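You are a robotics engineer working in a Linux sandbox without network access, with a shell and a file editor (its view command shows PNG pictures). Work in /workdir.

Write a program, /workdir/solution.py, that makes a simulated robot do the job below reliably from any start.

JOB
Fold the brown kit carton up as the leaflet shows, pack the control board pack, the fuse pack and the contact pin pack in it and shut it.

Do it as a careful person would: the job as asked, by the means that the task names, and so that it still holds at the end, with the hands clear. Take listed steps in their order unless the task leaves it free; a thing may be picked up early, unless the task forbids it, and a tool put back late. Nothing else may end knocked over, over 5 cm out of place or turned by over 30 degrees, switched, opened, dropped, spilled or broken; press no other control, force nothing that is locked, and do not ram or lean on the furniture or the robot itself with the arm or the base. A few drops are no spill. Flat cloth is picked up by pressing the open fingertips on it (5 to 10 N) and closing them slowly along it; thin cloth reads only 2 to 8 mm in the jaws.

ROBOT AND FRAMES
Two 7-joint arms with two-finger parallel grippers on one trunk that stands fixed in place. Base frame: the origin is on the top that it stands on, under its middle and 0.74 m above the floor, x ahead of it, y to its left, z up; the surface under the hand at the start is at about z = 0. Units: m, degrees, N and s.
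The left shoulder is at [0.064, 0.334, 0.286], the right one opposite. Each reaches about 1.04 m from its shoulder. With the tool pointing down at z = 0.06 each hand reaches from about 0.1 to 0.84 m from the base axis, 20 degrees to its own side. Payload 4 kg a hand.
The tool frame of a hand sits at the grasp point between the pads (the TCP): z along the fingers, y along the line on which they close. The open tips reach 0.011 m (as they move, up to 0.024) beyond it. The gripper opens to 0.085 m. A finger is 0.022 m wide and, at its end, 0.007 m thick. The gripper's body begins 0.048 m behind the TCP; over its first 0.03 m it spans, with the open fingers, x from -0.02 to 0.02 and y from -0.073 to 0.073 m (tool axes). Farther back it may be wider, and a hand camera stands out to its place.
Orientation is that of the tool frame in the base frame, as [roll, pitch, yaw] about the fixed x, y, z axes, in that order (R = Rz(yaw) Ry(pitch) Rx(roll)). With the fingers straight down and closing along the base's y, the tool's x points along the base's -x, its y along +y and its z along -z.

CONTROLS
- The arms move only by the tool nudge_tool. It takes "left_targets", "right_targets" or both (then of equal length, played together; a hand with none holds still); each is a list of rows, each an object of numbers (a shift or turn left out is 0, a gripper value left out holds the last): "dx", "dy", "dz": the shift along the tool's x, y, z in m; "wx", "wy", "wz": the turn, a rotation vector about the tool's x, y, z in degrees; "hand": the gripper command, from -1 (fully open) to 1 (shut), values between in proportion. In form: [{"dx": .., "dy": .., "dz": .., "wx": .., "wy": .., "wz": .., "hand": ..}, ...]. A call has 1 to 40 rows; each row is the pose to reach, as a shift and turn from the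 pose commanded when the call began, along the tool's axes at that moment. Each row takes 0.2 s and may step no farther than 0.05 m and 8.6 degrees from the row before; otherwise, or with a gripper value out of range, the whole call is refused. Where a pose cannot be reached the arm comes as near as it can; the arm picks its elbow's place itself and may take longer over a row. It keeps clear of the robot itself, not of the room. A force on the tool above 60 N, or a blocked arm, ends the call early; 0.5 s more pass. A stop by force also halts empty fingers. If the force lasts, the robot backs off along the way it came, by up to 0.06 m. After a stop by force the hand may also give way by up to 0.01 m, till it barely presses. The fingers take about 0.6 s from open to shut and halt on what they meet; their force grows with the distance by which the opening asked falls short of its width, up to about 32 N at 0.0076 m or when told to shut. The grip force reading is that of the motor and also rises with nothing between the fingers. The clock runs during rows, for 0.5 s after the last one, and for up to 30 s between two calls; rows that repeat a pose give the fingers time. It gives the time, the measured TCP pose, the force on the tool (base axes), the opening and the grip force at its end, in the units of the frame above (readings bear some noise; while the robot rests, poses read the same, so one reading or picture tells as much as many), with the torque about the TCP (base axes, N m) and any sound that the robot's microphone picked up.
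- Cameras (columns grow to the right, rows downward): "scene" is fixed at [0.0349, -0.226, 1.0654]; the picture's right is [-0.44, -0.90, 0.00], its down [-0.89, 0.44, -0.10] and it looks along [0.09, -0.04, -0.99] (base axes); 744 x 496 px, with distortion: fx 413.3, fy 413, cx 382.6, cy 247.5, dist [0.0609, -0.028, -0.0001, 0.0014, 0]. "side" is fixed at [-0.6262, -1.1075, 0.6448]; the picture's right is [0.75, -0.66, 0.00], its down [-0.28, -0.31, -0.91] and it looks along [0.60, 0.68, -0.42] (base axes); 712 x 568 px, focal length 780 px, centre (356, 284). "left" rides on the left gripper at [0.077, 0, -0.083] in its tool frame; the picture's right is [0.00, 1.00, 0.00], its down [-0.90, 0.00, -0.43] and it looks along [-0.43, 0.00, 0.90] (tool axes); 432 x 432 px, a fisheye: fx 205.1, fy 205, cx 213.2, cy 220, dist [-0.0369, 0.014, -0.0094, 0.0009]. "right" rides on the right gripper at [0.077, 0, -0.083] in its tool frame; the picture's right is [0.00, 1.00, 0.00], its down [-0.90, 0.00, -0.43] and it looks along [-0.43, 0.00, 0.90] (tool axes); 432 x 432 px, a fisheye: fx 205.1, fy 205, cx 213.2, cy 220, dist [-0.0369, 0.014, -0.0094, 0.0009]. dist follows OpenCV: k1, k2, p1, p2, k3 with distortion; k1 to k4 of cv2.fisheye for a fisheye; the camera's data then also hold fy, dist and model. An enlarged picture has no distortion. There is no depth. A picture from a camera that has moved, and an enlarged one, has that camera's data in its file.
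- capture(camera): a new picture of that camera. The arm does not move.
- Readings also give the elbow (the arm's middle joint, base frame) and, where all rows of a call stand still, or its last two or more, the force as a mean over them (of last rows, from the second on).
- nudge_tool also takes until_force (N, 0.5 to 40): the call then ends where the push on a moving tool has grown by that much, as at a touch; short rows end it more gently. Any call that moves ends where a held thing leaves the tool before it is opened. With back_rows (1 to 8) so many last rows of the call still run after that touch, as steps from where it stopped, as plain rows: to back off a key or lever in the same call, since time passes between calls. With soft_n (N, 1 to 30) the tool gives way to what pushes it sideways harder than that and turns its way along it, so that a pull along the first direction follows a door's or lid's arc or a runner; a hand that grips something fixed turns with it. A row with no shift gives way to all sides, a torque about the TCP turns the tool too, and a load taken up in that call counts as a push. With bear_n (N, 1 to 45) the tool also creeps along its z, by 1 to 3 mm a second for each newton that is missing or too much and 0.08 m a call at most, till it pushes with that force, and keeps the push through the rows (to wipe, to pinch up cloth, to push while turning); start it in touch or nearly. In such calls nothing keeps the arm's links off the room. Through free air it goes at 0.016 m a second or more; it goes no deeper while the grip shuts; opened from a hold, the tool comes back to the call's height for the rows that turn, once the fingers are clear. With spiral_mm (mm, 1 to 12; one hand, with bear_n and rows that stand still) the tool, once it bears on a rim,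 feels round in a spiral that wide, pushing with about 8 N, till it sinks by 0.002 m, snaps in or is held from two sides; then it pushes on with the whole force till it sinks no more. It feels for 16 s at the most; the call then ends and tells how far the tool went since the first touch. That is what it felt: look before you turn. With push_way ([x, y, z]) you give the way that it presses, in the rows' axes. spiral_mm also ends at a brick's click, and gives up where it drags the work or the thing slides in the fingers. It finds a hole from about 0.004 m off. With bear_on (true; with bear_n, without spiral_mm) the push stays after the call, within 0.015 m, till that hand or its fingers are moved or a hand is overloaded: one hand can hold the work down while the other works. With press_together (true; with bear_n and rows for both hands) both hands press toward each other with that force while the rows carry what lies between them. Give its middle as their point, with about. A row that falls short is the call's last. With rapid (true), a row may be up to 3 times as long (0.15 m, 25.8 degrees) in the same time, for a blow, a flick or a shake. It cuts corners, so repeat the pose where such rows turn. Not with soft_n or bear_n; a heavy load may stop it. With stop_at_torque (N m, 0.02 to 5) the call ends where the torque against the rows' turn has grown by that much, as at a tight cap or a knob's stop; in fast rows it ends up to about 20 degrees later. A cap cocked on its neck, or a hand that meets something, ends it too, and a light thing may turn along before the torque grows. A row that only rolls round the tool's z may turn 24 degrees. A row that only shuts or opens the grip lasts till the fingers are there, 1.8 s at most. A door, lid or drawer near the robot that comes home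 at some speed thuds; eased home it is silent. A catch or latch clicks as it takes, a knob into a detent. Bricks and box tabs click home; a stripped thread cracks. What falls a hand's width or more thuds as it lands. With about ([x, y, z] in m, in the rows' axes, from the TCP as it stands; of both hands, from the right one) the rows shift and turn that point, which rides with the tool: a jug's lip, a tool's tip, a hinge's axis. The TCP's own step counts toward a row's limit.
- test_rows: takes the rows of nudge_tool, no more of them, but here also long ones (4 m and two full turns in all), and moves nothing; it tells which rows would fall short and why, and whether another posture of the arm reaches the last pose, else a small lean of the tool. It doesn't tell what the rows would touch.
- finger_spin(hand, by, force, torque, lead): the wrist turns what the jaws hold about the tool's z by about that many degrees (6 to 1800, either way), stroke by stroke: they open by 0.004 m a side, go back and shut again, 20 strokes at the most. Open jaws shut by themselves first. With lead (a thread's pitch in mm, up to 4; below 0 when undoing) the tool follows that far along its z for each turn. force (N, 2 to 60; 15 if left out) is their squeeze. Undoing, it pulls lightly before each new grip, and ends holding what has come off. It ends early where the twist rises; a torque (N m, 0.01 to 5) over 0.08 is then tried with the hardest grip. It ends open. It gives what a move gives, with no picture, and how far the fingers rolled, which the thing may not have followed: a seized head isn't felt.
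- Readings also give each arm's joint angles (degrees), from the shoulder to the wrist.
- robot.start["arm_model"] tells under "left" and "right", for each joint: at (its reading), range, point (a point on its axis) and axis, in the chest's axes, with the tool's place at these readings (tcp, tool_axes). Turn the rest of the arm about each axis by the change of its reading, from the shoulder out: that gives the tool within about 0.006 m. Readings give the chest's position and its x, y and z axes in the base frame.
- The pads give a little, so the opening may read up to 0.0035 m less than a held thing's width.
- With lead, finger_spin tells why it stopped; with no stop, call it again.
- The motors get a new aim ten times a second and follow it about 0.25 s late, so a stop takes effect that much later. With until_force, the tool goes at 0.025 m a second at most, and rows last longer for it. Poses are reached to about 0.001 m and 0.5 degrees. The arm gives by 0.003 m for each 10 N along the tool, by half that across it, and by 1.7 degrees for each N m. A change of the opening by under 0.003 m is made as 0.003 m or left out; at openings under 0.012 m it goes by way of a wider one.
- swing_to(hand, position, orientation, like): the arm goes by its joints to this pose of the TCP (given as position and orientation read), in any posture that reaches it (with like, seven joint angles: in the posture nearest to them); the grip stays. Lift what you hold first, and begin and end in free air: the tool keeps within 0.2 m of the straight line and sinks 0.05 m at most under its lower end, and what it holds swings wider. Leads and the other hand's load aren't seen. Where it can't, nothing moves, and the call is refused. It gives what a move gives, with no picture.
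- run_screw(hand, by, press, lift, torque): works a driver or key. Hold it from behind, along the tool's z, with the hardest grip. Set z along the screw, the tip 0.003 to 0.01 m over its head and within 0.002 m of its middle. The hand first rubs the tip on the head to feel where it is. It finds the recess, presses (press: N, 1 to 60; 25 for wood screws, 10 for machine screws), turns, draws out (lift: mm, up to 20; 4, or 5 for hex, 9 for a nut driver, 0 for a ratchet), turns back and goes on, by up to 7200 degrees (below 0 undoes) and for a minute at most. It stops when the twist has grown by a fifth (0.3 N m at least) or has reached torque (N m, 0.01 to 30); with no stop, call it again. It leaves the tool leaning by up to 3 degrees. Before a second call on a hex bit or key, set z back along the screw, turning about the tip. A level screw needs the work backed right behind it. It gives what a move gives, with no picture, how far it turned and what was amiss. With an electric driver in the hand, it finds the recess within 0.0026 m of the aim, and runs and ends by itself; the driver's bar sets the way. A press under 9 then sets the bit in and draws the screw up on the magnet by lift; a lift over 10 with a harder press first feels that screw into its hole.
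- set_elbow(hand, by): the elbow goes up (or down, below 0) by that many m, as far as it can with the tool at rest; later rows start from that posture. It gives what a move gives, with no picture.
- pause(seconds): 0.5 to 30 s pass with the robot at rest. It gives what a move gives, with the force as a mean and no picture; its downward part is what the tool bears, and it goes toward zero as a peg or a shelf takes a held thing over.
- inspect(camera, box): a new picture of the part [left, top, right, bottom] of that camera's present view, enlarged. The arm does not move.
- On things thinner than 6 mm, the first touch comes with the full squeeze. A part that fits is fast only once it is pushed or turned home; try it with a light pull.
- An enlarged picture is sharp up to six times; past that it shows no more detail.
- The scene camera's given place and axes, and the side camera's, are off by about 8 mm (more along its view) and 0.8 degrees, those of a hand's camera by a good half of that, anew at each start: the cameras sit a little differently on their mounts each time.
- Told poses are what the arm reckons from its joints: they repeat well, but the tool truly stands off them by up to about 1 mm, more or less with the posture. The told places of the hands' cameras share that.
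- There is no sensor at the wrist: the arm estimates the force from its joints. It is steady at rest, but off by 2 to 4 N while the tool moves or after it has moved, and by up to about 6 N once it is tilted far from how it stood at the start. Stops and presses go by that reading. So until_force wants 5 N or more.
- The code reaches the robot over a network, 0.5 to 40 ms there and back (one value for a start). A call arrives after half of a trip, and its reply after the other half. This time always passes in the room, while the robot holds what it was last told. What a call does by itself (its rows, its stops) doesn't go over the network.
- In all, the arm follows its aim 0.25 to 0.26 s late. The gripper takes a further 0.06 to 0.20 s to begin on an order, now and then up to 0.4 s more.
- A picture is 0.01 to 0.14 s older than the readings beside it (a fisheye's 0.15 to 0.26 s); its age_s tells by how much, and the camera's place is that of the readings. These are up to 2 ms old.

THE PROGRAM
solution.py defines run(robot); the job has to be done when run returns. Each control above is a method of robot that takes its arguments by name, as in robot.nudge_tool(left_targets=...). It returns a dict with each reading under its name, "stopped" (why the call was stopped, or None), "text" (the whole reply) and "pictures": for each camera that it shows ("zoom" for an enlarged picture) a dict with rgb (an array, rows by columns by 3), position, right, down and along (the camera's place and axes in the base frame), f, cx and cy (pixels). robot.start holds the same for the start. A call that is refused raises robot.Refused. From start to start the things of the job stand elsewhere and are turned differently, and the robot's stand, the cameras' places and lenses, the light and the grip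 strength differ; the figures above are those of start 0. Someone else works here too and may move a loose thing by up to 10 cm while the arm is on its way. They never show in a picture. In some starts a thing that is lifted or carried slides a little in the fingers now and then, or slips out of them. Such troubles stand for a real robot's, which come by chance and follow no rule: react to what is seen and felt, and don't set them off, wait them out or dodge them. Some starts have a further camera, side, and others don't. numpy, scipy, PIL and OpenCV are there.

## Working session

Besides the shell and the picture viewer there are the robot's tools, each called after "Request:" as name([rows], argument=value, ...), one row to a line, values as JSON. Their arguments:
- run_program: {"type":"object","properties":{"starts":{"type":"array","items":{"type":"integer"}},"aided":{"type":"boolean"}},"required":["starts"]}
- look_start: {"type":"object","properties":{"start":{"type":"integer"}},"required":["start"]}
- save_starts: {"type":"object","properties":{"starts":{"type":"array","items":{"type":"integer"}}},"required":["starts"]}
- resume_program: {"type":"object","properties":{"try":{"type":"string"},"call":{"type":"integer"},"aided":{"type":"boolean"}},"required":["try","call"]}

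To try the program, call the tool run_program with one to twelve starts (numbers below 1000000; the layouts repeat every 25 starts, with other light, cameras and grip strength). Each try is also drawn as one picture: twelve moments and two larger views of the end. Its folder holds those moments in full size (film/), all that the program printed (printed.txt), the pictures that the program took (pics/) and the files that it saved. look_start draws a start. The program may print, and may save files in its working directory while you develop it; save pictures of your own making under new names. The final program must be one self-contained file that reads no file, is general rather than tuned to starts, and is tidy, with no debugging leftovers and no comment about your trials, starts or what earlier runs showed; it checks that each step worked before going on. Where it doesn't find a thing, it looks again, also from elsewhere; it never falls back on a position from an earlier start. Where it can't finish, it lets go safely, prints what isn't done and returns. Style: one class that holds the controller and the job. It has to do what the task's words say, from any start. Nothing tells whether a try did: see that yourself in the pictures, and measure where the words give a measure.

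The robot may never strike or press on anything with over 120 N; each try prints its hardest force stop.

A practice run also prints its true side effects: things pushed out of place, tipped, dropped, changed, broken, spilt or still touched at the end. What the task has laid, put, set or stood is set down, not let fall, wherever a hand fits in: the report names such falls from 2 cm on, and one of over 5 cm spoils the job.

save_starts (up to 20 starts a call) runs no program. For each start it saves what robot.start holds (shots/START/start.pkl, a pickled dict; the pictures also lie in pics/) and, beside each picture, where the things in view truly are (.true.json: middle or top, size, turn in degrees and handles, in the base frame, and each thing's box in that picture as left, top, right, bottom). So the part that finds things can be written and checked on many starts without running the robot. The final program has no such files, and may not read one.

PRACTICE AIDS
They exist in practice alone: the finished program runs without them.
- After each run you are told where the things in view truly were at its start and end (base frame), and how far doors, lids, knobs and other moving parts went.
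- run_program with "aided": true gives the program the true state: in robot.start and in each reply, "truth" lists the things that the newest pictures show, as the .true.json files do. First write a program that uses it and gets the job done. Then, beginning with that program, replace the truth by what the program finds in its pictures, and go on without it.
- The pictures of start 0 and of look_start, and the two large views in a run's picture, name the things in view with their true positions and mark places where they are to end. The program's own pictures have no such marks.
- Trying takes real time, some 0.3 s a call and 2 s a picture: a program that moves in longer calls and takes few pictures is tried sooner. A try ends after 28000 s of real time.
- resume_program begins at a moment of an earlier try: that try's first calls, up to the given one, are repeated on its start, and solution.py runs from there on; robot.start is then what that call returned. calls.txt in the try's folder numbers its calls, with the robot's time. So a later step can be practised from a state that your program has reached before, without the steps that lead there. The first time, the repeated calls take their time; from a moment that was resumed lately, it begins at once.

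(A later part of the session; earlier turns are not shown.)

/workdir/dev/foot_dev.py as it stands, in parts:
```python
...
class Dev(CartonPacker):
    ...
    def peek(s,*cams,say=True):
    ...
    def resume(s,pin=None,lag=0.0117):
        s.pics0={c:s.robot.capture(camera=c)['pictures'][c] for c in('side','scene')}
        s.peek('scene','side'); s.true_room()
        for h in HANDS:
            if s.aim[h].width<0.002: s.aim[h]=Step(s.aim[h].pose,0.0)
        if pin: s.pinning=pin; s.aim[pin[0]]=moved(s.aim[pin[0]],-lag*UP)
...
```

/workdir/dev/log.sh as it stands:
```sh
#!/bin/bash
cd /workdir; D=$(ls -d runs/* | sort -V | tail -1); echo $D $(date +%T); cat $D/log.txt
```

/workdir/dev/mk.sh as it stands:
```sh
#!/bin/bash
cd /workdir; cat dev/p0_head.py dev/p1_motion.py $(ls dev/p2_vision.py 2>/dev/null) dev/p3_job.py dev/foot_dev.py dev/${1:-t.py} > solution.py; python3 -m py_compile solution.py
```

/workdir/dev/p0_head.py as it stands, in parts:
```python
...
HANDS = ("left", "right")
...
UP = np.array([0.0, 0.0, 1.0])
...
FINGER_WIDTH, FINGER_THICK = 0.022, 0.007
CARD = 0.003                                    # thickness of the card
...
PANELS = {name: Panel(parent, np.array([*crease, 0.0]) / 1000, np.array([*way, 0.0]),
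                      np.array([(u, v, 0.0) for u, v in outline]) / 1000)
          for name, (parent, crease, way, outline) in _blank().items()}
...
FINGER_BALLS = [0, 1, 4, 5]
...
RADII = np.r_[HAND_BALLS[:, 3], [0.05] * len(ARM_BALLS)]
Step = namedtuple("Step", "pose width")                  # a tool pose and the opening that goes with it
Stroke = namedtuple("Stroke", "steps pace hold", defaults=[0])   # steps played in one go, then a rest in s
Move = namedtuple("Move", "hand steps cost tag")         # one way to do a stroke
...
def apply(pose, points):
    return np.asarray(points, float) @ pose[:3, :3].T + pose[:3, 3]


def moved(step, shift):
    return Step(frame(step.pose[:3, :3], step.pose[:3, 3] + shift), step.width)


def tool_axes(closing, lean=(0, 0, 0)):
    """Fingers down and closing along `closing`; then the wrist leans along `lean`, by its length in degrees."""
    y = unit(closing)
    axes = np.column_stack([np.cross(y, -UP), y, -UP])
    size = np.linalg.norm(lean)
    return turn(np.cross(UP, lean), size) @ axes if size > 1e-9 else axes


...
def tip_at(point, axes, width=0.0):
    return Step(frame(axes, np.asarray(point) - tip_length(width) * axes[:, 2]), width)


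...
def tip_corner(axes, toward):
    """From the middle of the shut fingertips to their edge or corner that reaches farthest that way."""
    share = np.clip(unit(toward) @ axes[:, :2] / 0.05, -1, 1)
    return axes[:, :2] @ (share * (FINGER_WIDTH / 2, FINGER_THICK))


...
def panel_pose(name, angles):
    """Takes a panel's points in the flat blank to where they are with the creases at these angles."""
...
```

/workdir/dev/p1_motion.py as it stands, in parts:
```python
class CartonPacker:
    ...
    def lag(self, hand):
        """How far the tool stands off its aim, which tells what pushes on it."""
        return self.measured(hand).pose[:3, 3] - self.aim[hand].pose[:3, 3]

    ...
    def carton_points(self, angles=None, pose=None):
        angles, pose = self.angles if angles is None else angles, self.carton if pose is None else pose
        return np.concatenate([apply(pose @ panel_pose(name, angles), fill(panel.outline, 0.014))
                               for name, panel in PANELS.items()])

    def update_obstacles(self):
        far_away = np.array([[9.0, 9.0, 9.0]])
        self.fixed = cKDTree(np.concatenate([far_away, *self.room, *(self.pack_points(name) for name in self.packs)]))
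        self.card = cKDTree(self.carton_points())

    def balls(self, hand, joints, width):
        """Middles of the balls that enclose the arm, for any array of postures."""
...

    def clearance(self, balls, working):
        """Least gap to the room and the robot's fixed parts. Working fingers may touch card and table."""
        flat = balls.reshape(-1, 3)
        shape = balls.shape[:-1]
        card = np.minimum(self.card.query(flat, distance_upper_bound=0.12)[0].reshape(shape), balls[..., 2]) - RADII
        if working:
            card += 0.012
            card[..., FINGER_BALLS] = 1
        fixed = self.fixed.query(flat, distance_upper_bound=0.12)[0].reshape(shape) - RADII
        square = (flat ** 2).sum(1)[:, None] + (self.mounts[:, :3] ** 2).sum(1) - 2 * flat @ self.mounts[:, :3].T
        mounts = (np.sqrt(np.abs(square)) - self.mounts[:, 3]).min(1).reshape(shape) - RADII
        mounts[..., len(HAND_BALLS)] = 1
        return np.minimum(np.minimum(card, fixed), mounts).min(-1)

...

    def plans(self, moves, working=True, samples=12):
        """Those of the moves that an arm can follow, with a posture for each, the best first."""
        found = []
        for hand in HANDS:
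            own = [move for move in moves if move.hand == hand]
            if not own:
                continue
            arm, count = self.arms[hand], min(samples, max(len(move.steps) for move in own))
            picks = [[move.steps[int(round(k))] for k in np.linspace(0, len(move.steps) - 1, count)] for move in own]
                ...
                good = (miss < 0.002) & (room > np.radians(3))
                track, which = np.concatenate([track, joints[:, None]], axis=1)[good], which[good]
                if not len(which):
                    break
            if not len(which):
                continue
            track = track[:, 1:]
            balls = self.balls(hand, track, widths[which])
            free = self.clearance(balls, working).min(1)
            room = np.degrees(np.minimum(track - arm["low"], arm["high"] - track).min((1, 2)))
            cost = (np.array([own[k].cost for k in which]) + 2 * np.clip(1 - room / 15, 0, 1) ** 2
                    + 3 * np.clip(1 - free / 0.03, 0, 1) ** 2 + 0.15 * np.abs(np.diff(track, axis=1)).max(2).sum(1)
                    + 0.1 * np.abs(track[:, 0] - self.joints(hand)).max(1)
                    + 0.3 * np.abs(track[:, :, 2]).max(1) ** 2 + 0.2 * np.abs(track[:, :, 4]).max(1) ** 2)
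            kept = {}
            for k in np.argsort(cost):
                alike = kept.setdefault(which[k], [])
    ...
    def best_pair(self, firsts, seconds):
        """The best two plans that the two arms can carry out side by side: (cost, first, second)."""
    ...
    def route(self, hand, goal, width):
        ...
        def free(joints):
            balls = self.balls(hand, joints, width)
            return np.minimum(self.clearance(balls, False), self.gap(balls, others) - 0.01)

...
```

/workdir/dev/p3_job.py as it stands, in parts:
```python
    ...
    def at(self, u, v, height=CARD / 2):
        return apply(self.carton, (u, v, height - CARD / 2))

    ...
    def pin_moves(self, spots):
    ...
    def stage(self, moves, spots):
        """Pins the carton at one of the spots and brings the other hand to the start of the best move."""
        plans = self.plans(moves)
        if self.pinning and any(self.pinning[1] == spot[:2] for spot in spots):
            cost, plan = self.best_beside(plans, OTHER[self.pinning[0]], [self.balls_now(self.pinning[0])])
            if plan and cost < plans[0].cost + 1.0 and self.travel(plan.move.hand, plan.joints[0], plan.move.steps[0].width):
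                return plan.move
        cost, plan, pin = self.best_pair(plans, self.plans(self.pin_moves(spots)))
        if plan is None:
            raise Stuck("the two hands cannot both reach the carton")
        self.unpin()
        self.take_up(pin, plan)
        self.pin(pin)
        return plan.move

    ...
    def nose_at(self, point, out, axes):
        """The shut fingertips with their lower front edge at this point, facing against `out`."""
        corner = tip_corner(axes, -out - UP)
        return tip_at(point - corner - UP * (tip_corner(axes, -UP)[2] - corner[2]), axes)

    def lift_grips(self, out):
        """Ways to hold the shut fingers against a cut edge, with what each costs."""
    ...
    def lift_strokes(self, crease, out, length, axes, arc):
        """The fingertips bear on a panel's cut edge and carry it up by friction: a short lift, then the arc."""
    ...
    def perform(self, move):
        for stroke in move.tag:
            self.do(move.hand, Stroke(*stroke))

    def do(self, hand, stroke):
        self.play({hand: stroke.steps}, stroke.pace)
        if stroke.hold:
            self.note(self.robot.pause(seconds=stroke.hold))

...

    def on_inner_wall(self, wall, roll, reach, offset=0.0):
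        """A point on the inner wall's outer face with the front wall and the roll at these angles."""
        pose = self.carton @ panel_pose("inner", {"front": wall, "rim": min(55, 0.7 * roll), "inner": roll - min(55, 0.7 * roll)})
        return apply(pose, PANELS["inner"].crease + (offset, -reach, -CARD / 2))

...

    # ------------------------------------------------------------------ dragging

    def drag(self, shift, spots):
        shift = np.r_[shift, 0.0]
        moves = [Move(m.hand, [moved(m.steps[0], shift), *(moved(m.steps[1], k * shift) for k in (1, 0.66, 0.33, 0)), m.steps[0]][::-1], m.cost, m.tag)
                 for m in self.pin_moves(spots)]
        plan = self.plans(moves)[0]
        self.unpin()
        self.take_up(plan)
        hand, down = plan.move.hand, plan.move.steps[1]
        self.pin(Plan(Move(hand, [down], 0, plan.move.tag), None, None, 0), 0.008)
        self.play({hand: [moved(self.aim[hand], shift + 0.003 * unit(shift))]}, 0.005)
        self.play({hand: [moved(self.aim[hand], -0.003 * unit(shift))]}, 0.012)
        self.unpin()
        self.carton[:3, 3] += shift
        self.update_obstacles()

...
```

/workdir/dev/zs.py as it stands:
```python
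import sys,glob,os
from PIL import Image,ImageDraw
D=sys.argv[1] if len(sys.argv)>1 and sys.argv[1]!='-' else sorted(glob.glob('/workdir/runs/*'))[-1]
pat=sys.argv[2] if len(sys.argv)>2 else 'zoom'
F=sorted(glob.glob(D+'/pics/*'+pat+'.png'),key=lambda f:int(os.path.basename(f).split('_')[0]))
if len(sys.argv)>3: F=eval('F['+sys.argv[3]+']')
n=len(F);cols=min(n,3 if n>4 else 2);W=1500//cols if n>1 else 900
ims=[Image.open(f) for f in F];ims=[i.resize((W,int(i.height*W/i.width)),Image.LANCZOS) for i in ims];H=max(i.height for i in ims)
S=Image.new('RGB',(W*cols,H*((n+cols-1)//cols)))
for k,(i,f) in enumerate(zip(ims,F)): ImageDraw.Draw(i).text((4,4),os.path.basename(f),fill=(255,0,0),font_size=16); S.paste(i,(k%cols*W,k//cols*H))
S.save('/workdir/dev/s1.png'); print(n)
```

```bash
cd /workdir; cat runs/025_start5/log.txt; python3 dev/zs.py runs/025_start5 zoom; ls runs/025_start5; cat runs/022_start5/log.txt | tail -40
```

```text
#4 t334 TRUE [ 0.256  -0.0186] 2.9 {'rim': 4.9, 'inner': 2.7, 'far side': 77.2, 'far front ear': 84.2, 'far back ear': 84.0, 'near side': 79.3, 'near front ear': 85.0, 'near back ear': 84.0}
  #5 t335 r tip [  0.  -73.5  91.1] lag [-0.4  0.3  1.1] F [-1.  1. -1.] w 0.0 
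#6 stage right [0.0, -0.41, -0.91, -1.0, -0.0, -0.0] [  59.   23.   10.  128.   17.   48. -150.] pin ('left', (0, 0.055)) [-0.35, -0.36, -0.86, 0.0, -1.0, 0.0] F [-1.1, 2.0, 26.7] 11s
  #7 t343 r tip [  -0.3 -195.5   16. ] lag [-0.3 -0.3 -0. ] F [0. 1. 1.] w 0.0 
  #8 t345 r tip [  -2.4 -189.4    4.8] lag [ -2.2 -10.6   0.6] F [  3. -15.   5.] w 0.0 
  #9 t347 r tip [  -2.6 -181.2   25.5] lag [-2.4 -8.1  0.8] F [ -2. -11.   5.] w 0.0 
  #11 t353 r tip [  -0.3 -189.4    4.5] lag [-0.3 -7.8  0.4] F [  3. -12.   4.] w 0.0 
  #12 t358 r tip [  -0.1 -100.    85.3] lag [-0.1 -0.4  0.3] F [ 1. -1.  3.] w 0.0 
  #13 t360 r tip [  -0.4 -169.9  124.9] lag [-0.5 -0.3 -0. ] F [-0.  1. -1.] w 0.0 
#15 t360 TRUE [ 0.2548 -0.0168] 2.0 {'front': 25.1, 'rim': 14.7, 'inner': 5.7, 'far side': 77.2, 'far front ear': 84.2, 'far back ear': 84.0, 'near side': 79.3, 'near front ear': 85.0, 'near back ear': 84.0}
  #16 t365 l tip [-9.1 45.7 89.9] lag [ 0.1 -1.  -0. ] F [ 1.  1. -1.] w 0.0 
  #22 t377 r tip [-31.   29.   20.3] lag [-0.6 -1.  -0.2] F [ 0. -0. -0.] w 0.0 
  #23 t379 r tip [-30.2  29.9   7.9] lag [ 0.1 -0.1 11.3] F [-3. -2. 29.] w 0.0 
#23 stage left [0.0, 0.34, -0.94, -0.0, -1.0, -0.0] [ 68.  69. -22.  29.  23. 104. -80.] pin ('right', (-0.04, 0.03)) [0.5, -0.0, -0.87, 0.0, -1.0, -0.0] F [-2.7, -1.9, 29.2] 23s
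  #24 t380 l tip [   0.  -208.4   26.5] lag [ 0.1 -0.  -0.2] F [ 1. -0.  2.] w 0.0435 
  #25 t385 l tip [  0.3 -72.9  59.8] lag [ 0.3 -1.2  3.7] F [-0. -2.  9.] w 0.0453 
  #26 t386 l tip [  0.7 -59.5  47.9] lag [0.6 0.2 2.5] F [ 0. -1.  7.] w 0.0447 
  #27 t388 l tip [  1.1 -64.5  38.1] lag [ 1.  -2.   3.7] F [ 1. -3.  8.] w 0.0381 
  #28 t390 l tip [  0.7 -70.4  29.1] lag [ 0.6 -1.4  6.1] F [ 1.  0. 14.] w 0.036 
  #29 t396 l tip [  0.9 -75.   27.5] lag [ 0.9 -1.4  6.2] F [ 1. -0. 14.] w 0.0363 
#30 t396 TRUE [ 0.2552 -0.0172] 2.0 {'front': 80.0, 'rim': 80.3, 'inner': 15.7, 'far side': 86.6, 'far front ear': 88.4, 'far back ear': 83.9, 'near side': 86.6, 'near front ear': 88.4, 'near back ear': 84.0}
  #31 t397 l tip [  0.6 -75.4  23.8] lag [ 0.9 -2.2  6.2] F [-1.  1. 14.] w 0.0381 
      {'front': 78.8, 'rim': 86.1, 'inner': 15.5, 'far side': 88.0, 'far front ear': 88.6, 'far back ear': 83.9, 'near side': 88.0, 'near front ear': 88.6, 'near back ear': 84.0}
  #33 t398 l tip [  0.6 -74.7  19.7] lag [ 1.  -1.6  5.9] F [ 0. -1. 13.] w 0.0396 
      {'front': 79.0, 'rim': 91.3, 'inner': 15.2, 'far side': 89.8, 'far front ear': 88.9, 'far back ear': 83.9, 'near side': 89.8, 'near front ear': 88.9, 'near back ear': 84.0}
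  #35 t399 l tip [  0.7 -74.2  16.2] lag [ 1.  -1.2  6.3] F [ 1.  1. 15.] w 0.0408 
      {'front': 79.4, 'rim': 88.2, 'inner': 22.2, 'far side': 89.9, 'far front ear': 89.0, 'far back ear': 83.9, 'near side': 89.9, 'near front ear': 89.0, 'near back ear': 84.0}
  #37 t400 l tip [  0.6 -73.5  12.2] lag [ 1.  -0.5  6.1] F [-1.  1. 14.] w 0.042 
      {'front': 80.2, 'rim': 82.6, 'inner': 33.1, 'far side': 89.9, 'far front ear': 89.0, 'far back ear': 83.9, 'near side': 89.9, 'near front ear': 89.0, 'near back ear': 84.0}
  #39 nudge_tool ['stopped in row 2 (left hand): the held thing left the tool; the commanded pose is now the measured one']
  #39 t401 l tip [  0.8 -73.1  12.2] lag [0. 0. 0.] F [-0.  1.  7.] w 0.042 
      {'front': 80.6, 'rim': 84.1, 'inner': 30.4, 'far side': 89.7, 'far front ear': 89.0, 'far back ear': 83.9, 'near side': 89.7, 'near front ear': 89.0, 'near back ear': 84.0}
  #41 t402 l tip [  0.8 -72.9  12.3] lag [0.  0.1 0.1] F [-1.  1.  7.] w 0.042 
      {'front': 80.6, 'rim': 84.2, 'inner': 30.0, 'far side': 89.7, 'far front ear': 89.0, 'far back ear': 83.9, 'near side': 89.7, 'near front ear': 89.0, 'near back ear': 84.0}
  #44 nudge_tool ['stopped in row 3 (left hand): the held thing left the tool; the commanded pose is now the measured one']
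  #45 t411 l tip [  1.  -72.4 100.8] lag [0.  0.8 0. ] F [-0. -1. -0.] w 0.0297 
  #45 t411 l tip [  1.  -72.4 100.8] lag [0.  0.8 0. ] F [-0. -1. -0.] w 0.0297 
      {'front': 49.5, 'rim': 49.2, 'inner': 15.0, 'far side': 83.0, 'far front ear': 84.4, 'far back ear': 83.8, 'near side': 82.6, 'near front ear': 85.1, 'near back ear': 83.9}
#48 t411 TRUE [ 0.2556 -0.0142] 2.4 {'front': 49.5, 'rim': 49.2, 'inner': 15.0, 'far side': 83.0, 'far front ear': 84.4, 'far back ear': 83.8, 'near side': 82.6, 'near front ear': 85.1, 'near back ear': 83.9}
7
calls.txt
film
film.png
log.txt
pics
printed.txt
solution.py
  REFUSED swing_to left it found no way there; nothing moved
  REFUSED swing_to left it found no way there; nothing moved
  REFUSED swing_to left it found no way there; nothing moved
  REFUSED swing_to left it found no way there; nothing moved
  REFUSED swing_to left it found no way there; nothing moved
  REFUSED swing_to left it found no way there; nothing moved
  REFUSED swing_to left it found no way there; nothing moved
  REFUSED swing_to left it found no way there; nothing moved
  REFUSED swing_to left it found no way there; nothing moved
  REFUSED swing_to left it found no way there; nothing moved
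  REFUSED swing_to left it found no way there; nothing moved
  #103 t298 l tip [ 0.5 55.2 14.8] lag [ 0.5  0.3 -0.2] F [ 0. -1. -0.] w 0.0 
  #104 t300 l tip [ 0.1 54.5  2.6] lag [ 0.1 -0.4 11.6] F [-2.  6. 31.] w 0.0 
#104 stage right [-0.21, -0.0, -0.98, 0.0, -1.0, 0.0] [ 17.  18.  -9. 130.  -2.  42. -21.] pin ('left', (0, 0.055)) [0.0, 0.0, -1.0, 0.0, -1.0, 0.0] F [-2.0, 6.0, 30.7] 20s
  #105 t301 r tip [ -11.1 -191.6   13.6] lag [-0.3 -0.4 -0.2] F [ 0.  0. -1.] w 0.0 
  #106 t303 r tip [ -11.5 -181.9    2.4] lag [-0.7 -5.5  0.6] F [  2. -14.   3.] w 0.0 
  #107 t305 r tip [ -12.6 -172.2   28.3] lag [-1.7 -5.6  0.8] F [  1. -14.   4.] w 0.0 
  #108 t308 r tip [ -11.1 -181.7    2.2] lag [-0.3 -5.3  0.4] F [  3. -13.   3.] w 0.0 
  #109 t313 r tip [-11.  -96.6  83.7] lag [-0.3  0.1  0.9] F [-1. -2.  0.] w 0.0 
  #110 t314 r tip [ -10.2 -166.2  122.9] lag [0.4 0.4 0.1] F [ 0.  0. -1.] w 0.0 
#112 t314 TRUE [ 0.256  -0.0188] 3.1 {'front': 18.3, 'rim': 22.2, 'inner': 4.2, 'far side': 77.4, 'far front ear': 84.1, 'far back ear': 84.2, 'near side': 78.6, 'near front ear': 84.5, 'near back ear': 84.2}
  #113 t321 l tip [-0.9 54.7 90.5] lag [-0.4  0.6  0.5] F [-0. -1. -0.] w 0.0 
  #117 t329 l tip [-10.3  49.4  21.2] lag [-0.5  0.3 -0.2] F [ 1. -0. -0.] w 0.0 
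  #118 t330 l tip [-9.6 49.5  6.6] lag [0.1 0.4 9.2] F [-1.  2. 24.] w 0.0 
#118 stage right [-0.2, 0.34, -0.92, -0.0, -1.0, -0.0] [-20.  21. -23. 134. -18.  40.  16.] pin ('left', (0, 0.055)) [-0.35, -0.35, -0.87, 0.0, -1.0, 0.0] F [-0.7, 2.2, 24.3] 20s
  #119 t332 r tip [  -1.1 -208.4   26. ] lag [-0.1 -0.  -0.9] F [-1. -1. -0.] w 0.0444 
      {'front': 18.3, 'rim': 22.2, 'inner': 4.2, 'far side': 77.4, 'far front ear': 84.1, 'far back ear': 84.2, 'near side': 78.6, 'near front ear': 84.5, 'near back ear': 84.2}
  #121 t337 r tip [ -0.8 -71.   58.8] lag [0.1 0.6 2.6] F [ 1. -2.  4.] w 0.0447 
      {'front': 92.0, 'rim': 50.4, 'inner': 14.3, 'far side': 79.9, 'far front ear': 103.0, 'far back ear': 84.2, 'near side': 80.7, 'near front ear': 101.5, 'near back ear': 84.2}
  #123 t338 r tip [ -0.3 -57.4  48. ] lag [-0.2  1.5  4.2] F [-2.  0.  9.] w 0.0435 
      {'front': 91.6, 'rim': 46.9, 'inner': 46.2, 'far side': 82.8, 'far front ear': 101.8, 'far back ear': 84.2, 'near side': 82.7, 'near front ear': 101.2, 'near back ear': 84.2}
  #125 t340 r tip [  0.4 -61.3  34.6] lag [ 0.4 -0.1  4.2] F [-0. -2. 10.] w 0.036 
      {'front': 90.7, 'rim': 50.0, 'inner': 82.3, 'far side': 85.3, 'far front ear': 93.2, 'far back ear': 84.2, 'near side': 85.3, 'near front ear': 93.2, 'near back ear': 84.2}
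  #127 t341 r tip [  1.  -66.7  24.8] lag [0.8 0.9 6.7] F [-0. -1. 15.] w 0.0225 
      {'front': 90.6, 'rim': 49.2, 'inner': 103.5, 'far side': 86.1, 'far front ear': 91.7, 'far back ear': 84.2, 'near side': 86.1, 'near front ear': 91.7, 'near back ear': 84.2}
  #129 t344 r tip [  1.2 -73.5  19.3] lag [1.2 0.1 3.5] F [ 2. -4. 11.] w 0.0093 
      {'front': 90.5, 'rim': 59.5, 'inner': 119.9, 'far side': 87.9, 'far front ear': 90.0, 'far back ear': 84.2, 'near side': 87.9, 'near front ear': 90.0, 'near back ear': 84.2}
  #131 t346 r tip [  0.2 -74.3 101.9] lag [ 0.1 -0.7  0.9] F [-0.  1. -1.] w 0.0351 
      {'front': 50.8, 'rim': 29.6, 'inner': 62.9, 'far side': 83.2, 'far front ear': 84.3, 'far back ear': 84.2, 'near side': 82.7, 'near front ear': 84.6, 'near back ear': 84.2}
#134 t346 TRUE [ 0.256  -0.0192] 3.1 {'front': 50.8, 'rim': 29.6, 'inner': 62.9, 'far side': 83.2, 'far front ear': 84.3, 'far back ear': 84.2, 'near side': 82.7, 'near front ear': 84.6, 'near back ear': 84.2}
```

View /workdir/dev/s1.png

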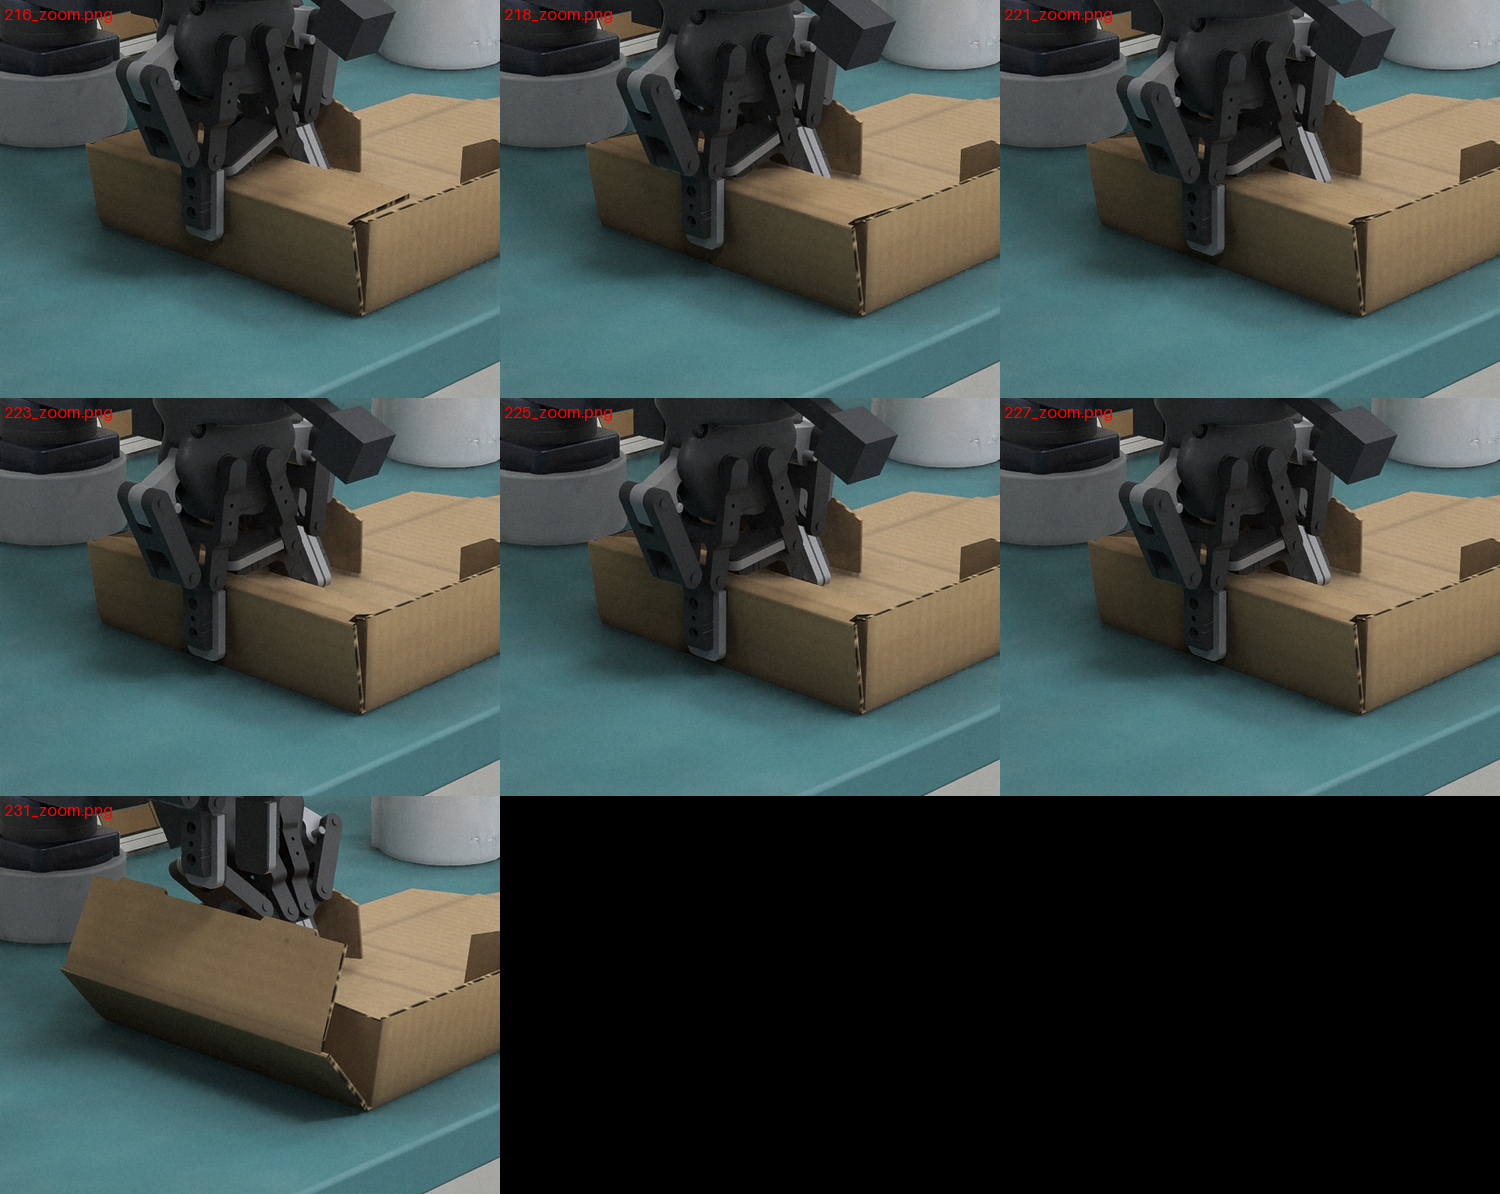

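View /workdir/dev/blank.png

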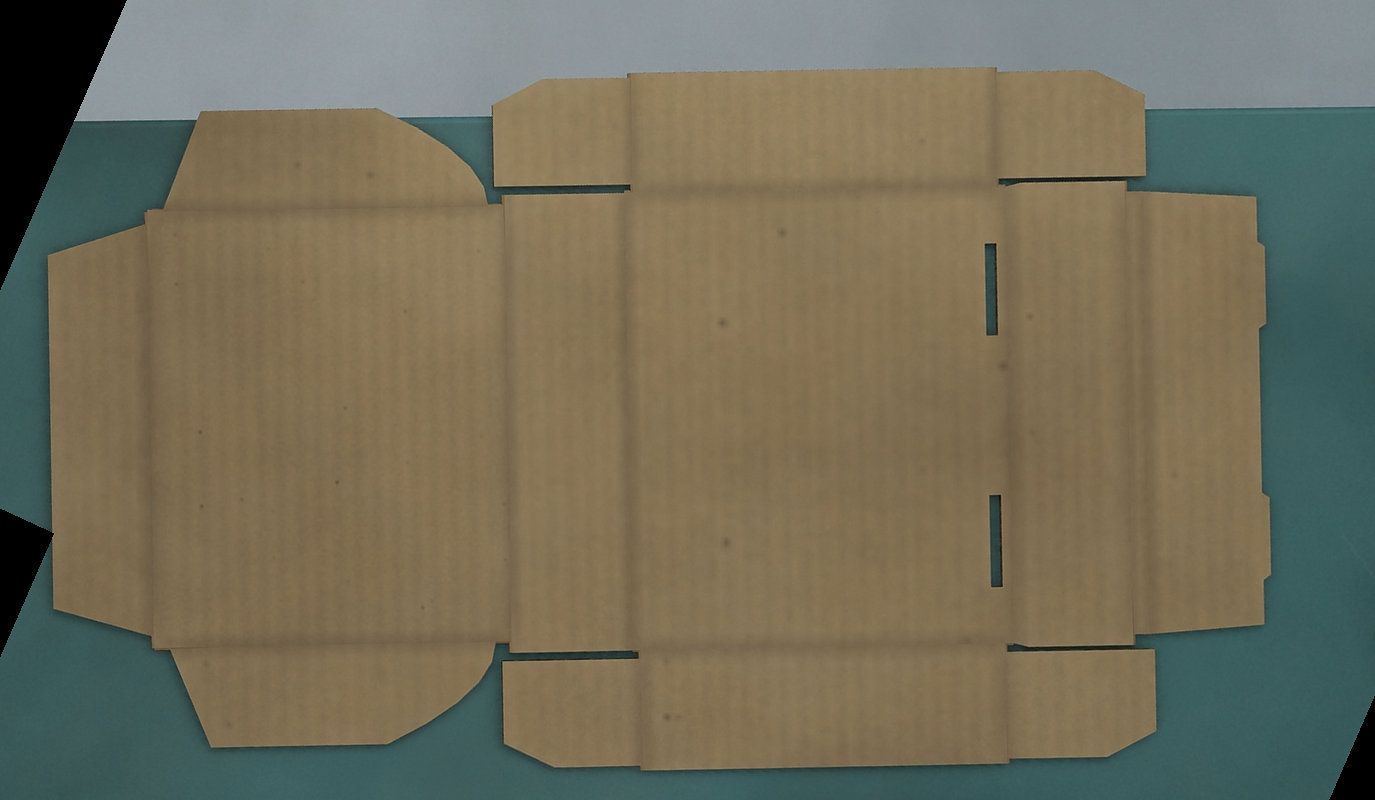

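```bash
cd /workdir
python3 - <<'E'
import re
s=open('/workdir/dev/p3_job.py').read()
a=s.index('    def on_inner_wall'); b=s.index('    # ------------------------------------------------------------------ dragging')
new='''    def inner_wall(self, wall, roll):
        """With the front wall and the roll at these angles: the inner wall's outer face at its crease,
        the way along it and the way out of it."""
        rim = min(0.6 * roll, 45 + 0.2 * roll)
        pose = self.carton @ panel_pose("inner", {"front": wall, "rim": rim, "inner": roll - rim})
        return apply(pose, PANELS["inner"].crease - CARD / 2 * UP), -pose[:3, 1], -pose[:3, 2]

    def curl_moves(self):
        """Shut fingers lift the inner wall's edge, stand the front wall up and bend the roll over."""
        moves, out = [], -self.lengthwise
        angles = [(91 * k ** 1.5, 85 * k) for k in np.linspace(0.06, 1, 18)] + [(91, roll) for roll in (95, 105, 115, 125)]
        for hand, (axes, cost) in product(HANDS, self.lift_grips(out)):
            strokes = self.lift_strokes(self.at(0, -0.128), out, 0.0482, axes, [])[:-1]
            nose = tip_corner(axes, -out - UP)
            breadth, arc = 2 * abs(nose @ out), []
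            for wall, roll in angles:
                crease, along, normal = self.inner_wall(wall, roll)
                heel = tip_corner(axes, out - UP)
                if heel @ normal < nose @ normal:
                    arc.append(tip_at(crease + (0.038 - breadth) * along - heel, axes))
                else:
                    arc.append(self.nose_at(crease + 0.038 * along, out, axes))
            back = arc[-3:11:-2]
            strokes += [(arc, 0.008, 7), (back + [moved(back[-1], 0.05 * out + 0.02 * UP)], 0.02)]
            moves.append(Move(hand, sum((stroke[0] for stroke in strokes), []), cost, strokes))
        return moves

    def roll_moves(self):
        """The open hand takes the front wall and the inner wall between its fingers and squeezes them."""
        moves, out = [], -self.lengthwise
        for hand, sign, slant, tilt, offset in product(HANDS, (1, -1), (0, -12, 12), (22, 12), (0, 0.03)):
            def grip(wall, roll, reach, lean, width=None):
                axes = tool_axes(sign * out, (tilt * out + slant * self.across) * lean)
                outward = sign * axes[:, 1]
                crease, along, normal = self.inner_wall(wall, roll)
                tip = crease + reach * along + offset * self.across + FINGER_THICK * outward * (normal @ outward > 0)
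                width = width or (self.at(0, -0.0787) - tip) @ out / (outward @ out)
                return tip_at(tip + width / 2 * outward, axes, width)

            rise = [grip(48 + 42 * k, 62 + 28 * k, 0.04, 1, 0.052) for k in np.linspace(0, 1, 7)]
            start = moved(rise[0], 0.02 * out)
            over = [grip(90, 105, 0.039, 1), grip(90, 120, 0.037, 0.8), grip(90, 140, 0.034, 0.4), grip(90, 160, 0.031, 0)]
            squeeze = [tip_at(self.at(offset, -0.0735, height), over[-1].pose[:3, :3], width)
                       for height, width in ((0.021, 0.015), (0.019, 0.0105))]
            strokes = [([moved(start, 0.05 * UP), start], 0.025), (rise, 0.01), (over[:2], 0.006), (over[2:], 0.006), (squeeze, 0.003)]
            moves.append(Move(hand, sum((stroke[0] for stroke in strokes), []), (slant / 16) ** 2 + (22 - tilt) / 10 + 10 * offset, strokes))
        return moves

'''
open('/workdir/dev/p3_job.py','w').write(s[:a]+new+s[b:])
E
cat > dev/t.py <<'E'
def trial(d):
    d.resume(('left',(0,0.055)),0.0092); d.loud=True; d.rise('right')
    back=[(u,v,0) for u in(-0.04,0,0.04) for v in(0.03,0.055)]
    m=d.stage(d.curl_moves(),back)
    for k,st in enumerate(m.tag):
        d.watch=(d.at(0,-0.06,0.03),0.13) if k>=4 else None
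        d.do(m.hand,Stroke(*st))
    d.peek('scene','side')
    m=d.stage(d.roll_moves(),back); d.perform(m); h=m.hand
    for k in range(3):
        if d.sounds: break
        d.do(h,Stroke([Step(moved(d.aim[h],-0.004*UP).pose,0.006)],0.002))
    d.do(h,Stroke([Step(moved(d.aim[h],d.lag(h)).pose,0.03)],0.005))
    d.do(h,Stroke([moved(d.aim[h],0.09*UP)],0.02)); d.peek('scene','side')
E
dev/mk.sh
```

```text
(no output)
```

Request:
resume_program(try="runs/022_start5", call=145, aided=true)

```text
start 5: the program ran to its end; ended at 387 s after 24 calls; force stops 0; side effects: kit is still touched; kit left side is still touched; picture: runs/026_start5/film.png
truly, at the start (base frame, m): brown kit carton middle [0.224, -0.134, 0.002], turned -3.0 degrees; control board pack middle [0.197, 0.263, 0.01], turned 39.0 degrees; brown kit carton inside top [0.224, -0.132, 0.003], turned -3.0 degrees; fuse pack middle [0.318, 0.268, 0.009], turned -61.0 degrees; contact pin pack middle [0.278, -0.442, 0.009], turned 5.0 degrees; brown kit carton right lid wing middle [0.34, 0.059, 0.002], turned to 0.0 degrees (shut 90.0, open 0.0); brown kit carton right back ear middle [0.344, -0.04, 0.002], turned to 0.0 degrees (shut 90.0, open 0.0); brown kit carton right front ear middle [0.333, -0.243, 0.002], turned to -0.0 degrees (shut 90.0, open 0.0); brown kit carton right side middle [0.339, -0.14, 0.002], turned to 0.0 degrees (shut 90.0, open 0.0); brown kit carton lid middle [0.234, 0.062, 0.002], turned to 0.0 degrees (shut 90.0, open 0.0); brown kit carton back wall middle [0.229, -0.034, 0.002], turned to -0.0 degrees (shut 90.0, open 0.0); brown kit carton lid flap middle [0.239, 0.153, 0.002], turned to 0.0 degrees (shut 90.0, open 0.0); brown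 kit carton inner wall middle [0.215, -0.289, 0.002], turned to 0.0 degrees (shut 90.0, open 0.0); brown kit carton wall top middle [0.217, -0.262, 0.002], turned to -0.0 degrees (shut 90.0, open 0.0); brown kit carton front wall middle [0.218, -0.235, 0.002], turned to -0.0 degrees (shut 90.0, open 0.0); brown kit carton left lid wing middle [0.129, 0.071, 0.002], turned to 0.0 degrees (shut 90.0, open 0.0)
truly, at the end (base frame, m): brown kit carton middle [0.256, -0.015, 0.002], turned 3.0 degrees; control board pack middle [0.197, 0.318, 0.01], turned 3.0 degrees; brown kit carton inside top [0.256, -0.014, 0.003], turned 3.0 degrees; fuse pack middle [0.336, 0.287, 0.009], turned -65.0 degrees; contact pin pack middle [0.278, -0.442, 0.009], turned 5.0 degrees; brown kit carton left back ear middle [0.169, 0.056, 0.036], turned to 84.0 degrees (shut 90.0, open 0.0); brown kit carton inner wall middle [0.261, -0.114, 0.073], turned to 5.0 degrees (shut 90.0, open 0.0); brown kit carton back wall middle [0.251, 0.085, 0.002], turned to 0.2 degrees (shut 90.0, open 0.0); brown kit carton left side middle [0.151, -0.021, 0.021], turned to 55.1 degrees (shut 90.0, open 0.0); brown kit carton wall top middle [0.262, -0.117, 0.046], turned to 32.8 degrees (shut 90.0, open 0.0); brown kit carton front wall middle [0.261, -0.105, 0.022], turned to 58.5 degrees (shut 90.0, open 0.0); brown kit carton right back ear middle [0.325, 0.064, 0.032], turned to 83.9 degrees (shut 90.0, open 0.0); brown kit carton left front ear middle [0.179, -0.095, 0.038], turned to 86.9 degrees (shut 90.0, open 0.0); brown kit carton right front ear middle [0.331, -0.083, 0.033], turned to 92.6 degrees (shut 90.0, open 0.0); brown kit carton lid middle [0.246, 0.18, 0.002], turned to -0.2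 degrees (shut 90.0, open 0.0); brown kit carton right side middle [0.355, -0.01, 0.025], turned to 72.3 degrees (shut 90.0, open 0.0)
truly, parts that move: brown kit carton right lid wing turns from 90 (shut) to 0 (open) degrees: 0 at the start, 0 to 0.1 on the way, 0.1 at the end; brown kit carton right back ear turns from 90 (shut) to 0 (open) degrees: 0 at the start, 0 to 84 on the way, 83.9 at the end; brown kit carton right front ear turns from 90 (shut) to 0 (open) degrees: -0 at the start, -0 to 155.8 on the way, 92.6 at the end; brown kit carton right side turns from 90 (shut) to 0 (open) degrees: 0 at the start, 0 to 77.2 on the way, 72.3 at the end; brown kit carton lid turns from 90 (shut) to 0 (open) degrees: 0 at the start, -0.3 to 0 on the way, -0.2 at the end; brown kit carton back wall turns from 90 (shut) to 0 (open) degrees: -0 at the start, -0 to 0.3 on the way, 0.2 at the end; brown kit carton lid flap turns from 90 (shut) to 0 (open) degrees: 0 at the start, 0 to 0 on the way, 0 at the end; brown kit carton inner wall turns from 90 (shut) to 0 (open) degrees: 0 at the start, 0 to 15.5 on the way, 5 at the end
```

```bash
cd /workdir; dev/log.sh; python3 dev/zs.py - zoom -9:
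```

```text
runs/026_start5 09:49:07
#4 t334 TRUE [ 0.256  -0.0186] 2.9 {'rim': 4.9, 'inner': 2.7, 'far side': 77.2, 'far front ear': 84.2, 'far back ear': 84.0, 'near side': 79.3, 'near front ear': 85.0, 'near back ear': 84.0}
  #5 t335 r tip [  0.2 -73.6  90.4] lag [-0.2  0.2  0.4] F [-1.  1. -1.] w 0.0 
  #6 t346 l tip [-9.9 48.  89.9] lag [-0.4 -0.7 -0. ] F [-0.  1. -1.] w 0.0 
  #11 t356 r tip [-33.7  55.   18.1] lag [ 0.3 -0.  -0.4] F [ 1.  0. -2.] w 0.0 
  #12 t358 r tip [-34.1  54.6   3.5] lag [-0.1 -0.5  9. ] F [-1. -3. 23.] w 0.0 
#12 stage left [-0.0, -0.07, -1.0, -1.0, 0.0, 0.0] [66. 44. -5. 77.  2. 55. 17.] pin ('right', (-0.04, 0.055)) [0.5, 0.0, -0.87, 1.0, -0.0, 0.0] F [-0.9, -2.7, 22.8] 37s
  #13 t360 l tip [  -0.  -196.7   11.6] lag [ 0.  -0.5 -0.7] F [0. 0. 0.] w 0.0 
  #14 t361 l tip [   0.7 -186.1    2.4] lag [ 0.7 -6.6  2.1] F [  1. -10.   0.] w 0.0 
  #15 t363 l tip [   0.8 -179.2   23.5] lag [ 0.8 -5.3  2.7] F [ 0. -7.  2.] w 0.0 
  #17 t369 l tip [   0.1 -185.     1.1] lag [ 0.1 -2.6  0.8] F [-0. -6.  1.] w 0.0 
  #18 t377 l tip [  0.6 -44.6  55. ] lag [ 0.5  0.1 12.4] F [-1.  6. 28.] w 0.0 
      {'front': 102.4, 'rim': 60.3, 'inner': 13.2, 'far side': 74.0, 'far front ear': 155.8, 'far back ear': 83.9, 'near side': 55.2, 'near front ear': 146.1, 'near back ear': 84.0}
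  #21 t387 l tip [  -0.5 -136.3  101.7] lag [-0.5 -0.5 -0.1] F [-1. -0.  0.] w 0.0 
      {'front': 58.5, 'rim': 32.8, 'inner': 5.0, 'far side': 72.3, 'far front ear': 92.6, 'far back ear': 83.9, 'near side': 55.1, 'near front ear': 86.9, 'near back ear': 84.0}
#24 t387 TRUE [ 0.256  -0.0154] 2.9 {'front': 58.5, 'rim': 32.8, 'inner': 5.0, 'far side': 72.3, 'far front ear': 92.6, 'far back ear': 83.9, 'near side': 55.1, 'near front ear': 86.9, 'near back ear': 84.0}
STUCK the two hands cannot both reach the carton
2
```

View /workdir/dev/s1.png

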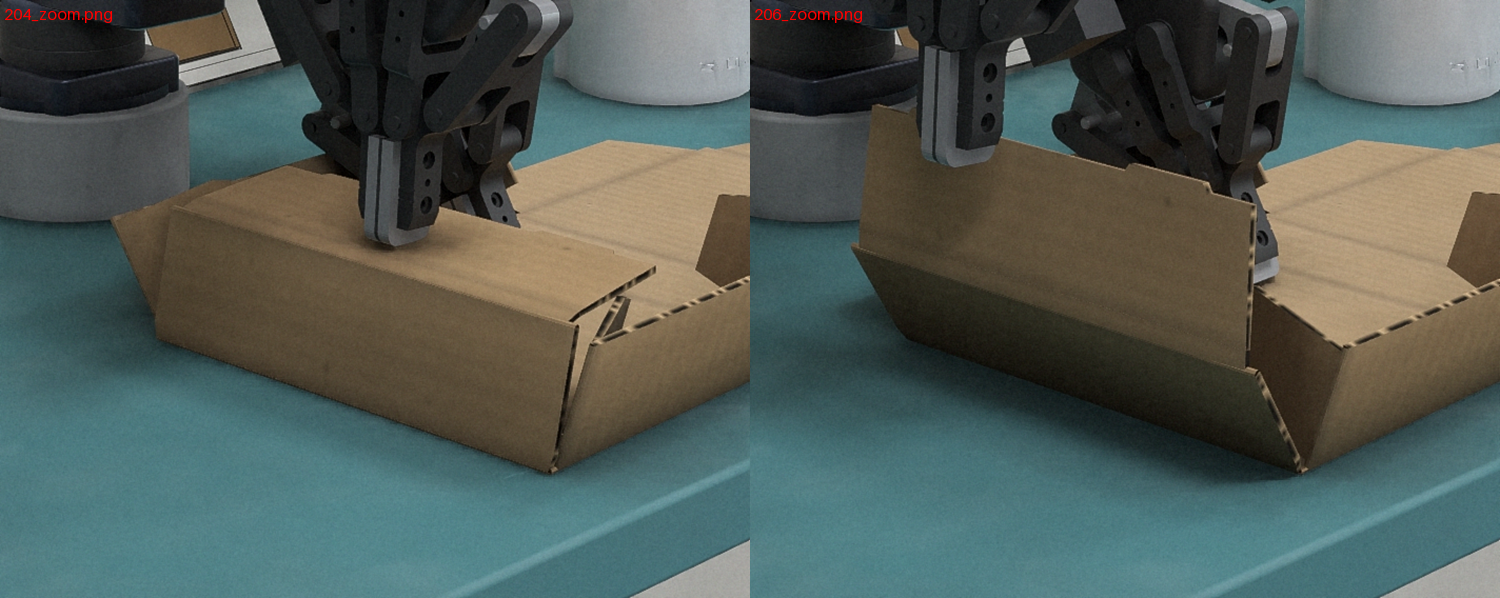

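```bash
cd /workdir; python3 - <<'E'
s=open('/workdir/dev/p3_job.py').read()
a=s.index('    def curl_moves'); b=s.index('    # ------------------------------------------------------------------ dragging')
new='''    def roll_moves(self):
        """Shut fingers lift the inner wall's edge, stand the front wall up and roll the inner wall over the ears."""
        moves, out = [], -self.lengthwise
        rising = [(82 * k ** 1.5, 14 + 76 * k) for k in np.linspace(0, 1, 17)]
        rolling = [(83, 100, 0), (84, 110, 0), (86, 120, 0.002), (88, 130, 0.006), (90, 140, 0.01), (90, 150, 0.013), (90, 160, 0.016),
                   (89, 170, 0.018), (88, 178, 0.02), (88, 180, 0.024)]
        for hand, (axes, cost) in product(HANDS, self.lift_grips(out)):
            strokes = self.lift_strokes(self.at(0, -0.128), out, 0.0482, axes, [])[:-1]
            nose, heel = tip_corner(axes, -out - UP), tip_corner(axes, out - UP)
            arc = []
            for wall, roll, slide in [(*angles, 0) for angles in rising] + rolling:
                crease, along, normal = self.inner_wall(wall, roll)
                if heel @ normal < nose @ normal and along @ out < 0:
                    arc.append(tip_at(crease + (0.037 + slide - (heel - nose) @ out) * along - heel, axes))
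                elif normal @ axes[:, 2] < 0:
                    arc.append(self.nose_at(crease + 0.037 * along, out, axes))
                else:
                    arc.append(self.nose_at(crease + 0.045 * along + 0.008 * axes[:, 2], out, axes))
            away = moved(arc[-1], -0.012 * out)
            strokes += [(arc[:9], 0.008), (arc[9:17], 0.008), (arc[17:20], 0.005), (arc[20:23], 0.005), (arc[23:25], 0.005), (arc[25:], 0.003), ([away, moved(away, 0.08 * UP)], 0.02)]
            moves.append(Move(hand, sum((stroke[0] for stroke in strokes), []), cost, strokes))
        return moves

'''
s=s[:a]+new+s[b:]
s=s.replace("self.best_pair(plans, self.plans(self.pin_moves(spots)))","self.best_pair(plans, self.plans(self.pin_moves(spots), slack=0))")
s=s.replace("plan = self.plans(moves)[0]","plan = self.plans(moves, slack=0)[0]")
open('/workdir/dev/p3_job.py','w').write(s)
s=open('/workdir/dev/p1_motion.py').read()
s=s.replace('''    def clearance(self, balls, working):
        """Least gap to the room and the robot's fixed parts. Working fingers may touch card and table."""
        flat = balls.reshape(-1, 3)
        shape = balls.shape[:-1]
        card = np.minimum(self.card.query(flat, distance_upper_bound=0.12)[0].reshape(shape), balls[..., 2]) - RADII
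        if working:
            card += 0.012
            card[..., FINGER_BALLS] = 1
''','''    def clearance(self, balls, slack=None):
        """Least gap to the room, the carton and the robot's fixed parts.

        With a slack the fingers may touch the table; with one above zero also the carton,
        which the rest of the hand may then come so much nearer to.
        """
        flat = balls.reshape(-1, 3)
        shape = balls.shape[:-1]
        card = self.card.query(flat, distance_upper_bound=0.12)[0].reshape(shape) - RADII
        table = balls[..., 2] - RADII
        if slack is not None:
            table[..., FINGER_BALLS] = 1
        if slack:
            card[..., FINGER_BALLS] = 1
        card = np.minimum(card, table) + (slack or 0)
''')
s=s.replace("self.card = cKDTree(self.carton_points())","card = self.carton_points()\n        self.card = cKDTree(np.concatenate([far_away, card[card[:, 2] > 0.006]]))")
s=s.replace("def plans(self, moves, working=True, samples=12)","def plans(self, moves, slack=0.012, samples=12)").replace("self.clearance(balls, working)","self.clearance(balls, slack)").replace("self.clearance(balls, False)","self.clearance(balls)")
open('/workdir/dev/p1_motion.py','w').write(s)
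E
cat > dev/t.py <<'E'
def trial(d):
    d.resume(('left',(0,0.055)),0.0092); d.loud=True; d.rise('right')
    back=[(u,v,0) for u in(-0.03,0,0.03) for v in(0.055,0.09)]
    m=d.stage(d.roll_moves(),back)
    for k,st in enumerate(m.tag):
        d.watch=(d.at(0,-0.06,0.03),0.13) if k>=3 else None
        d.do(m.hand,Stroke(*st))
    d.peek('scene','side')
E
dev/mk.sh
```

```text
(no output)
```

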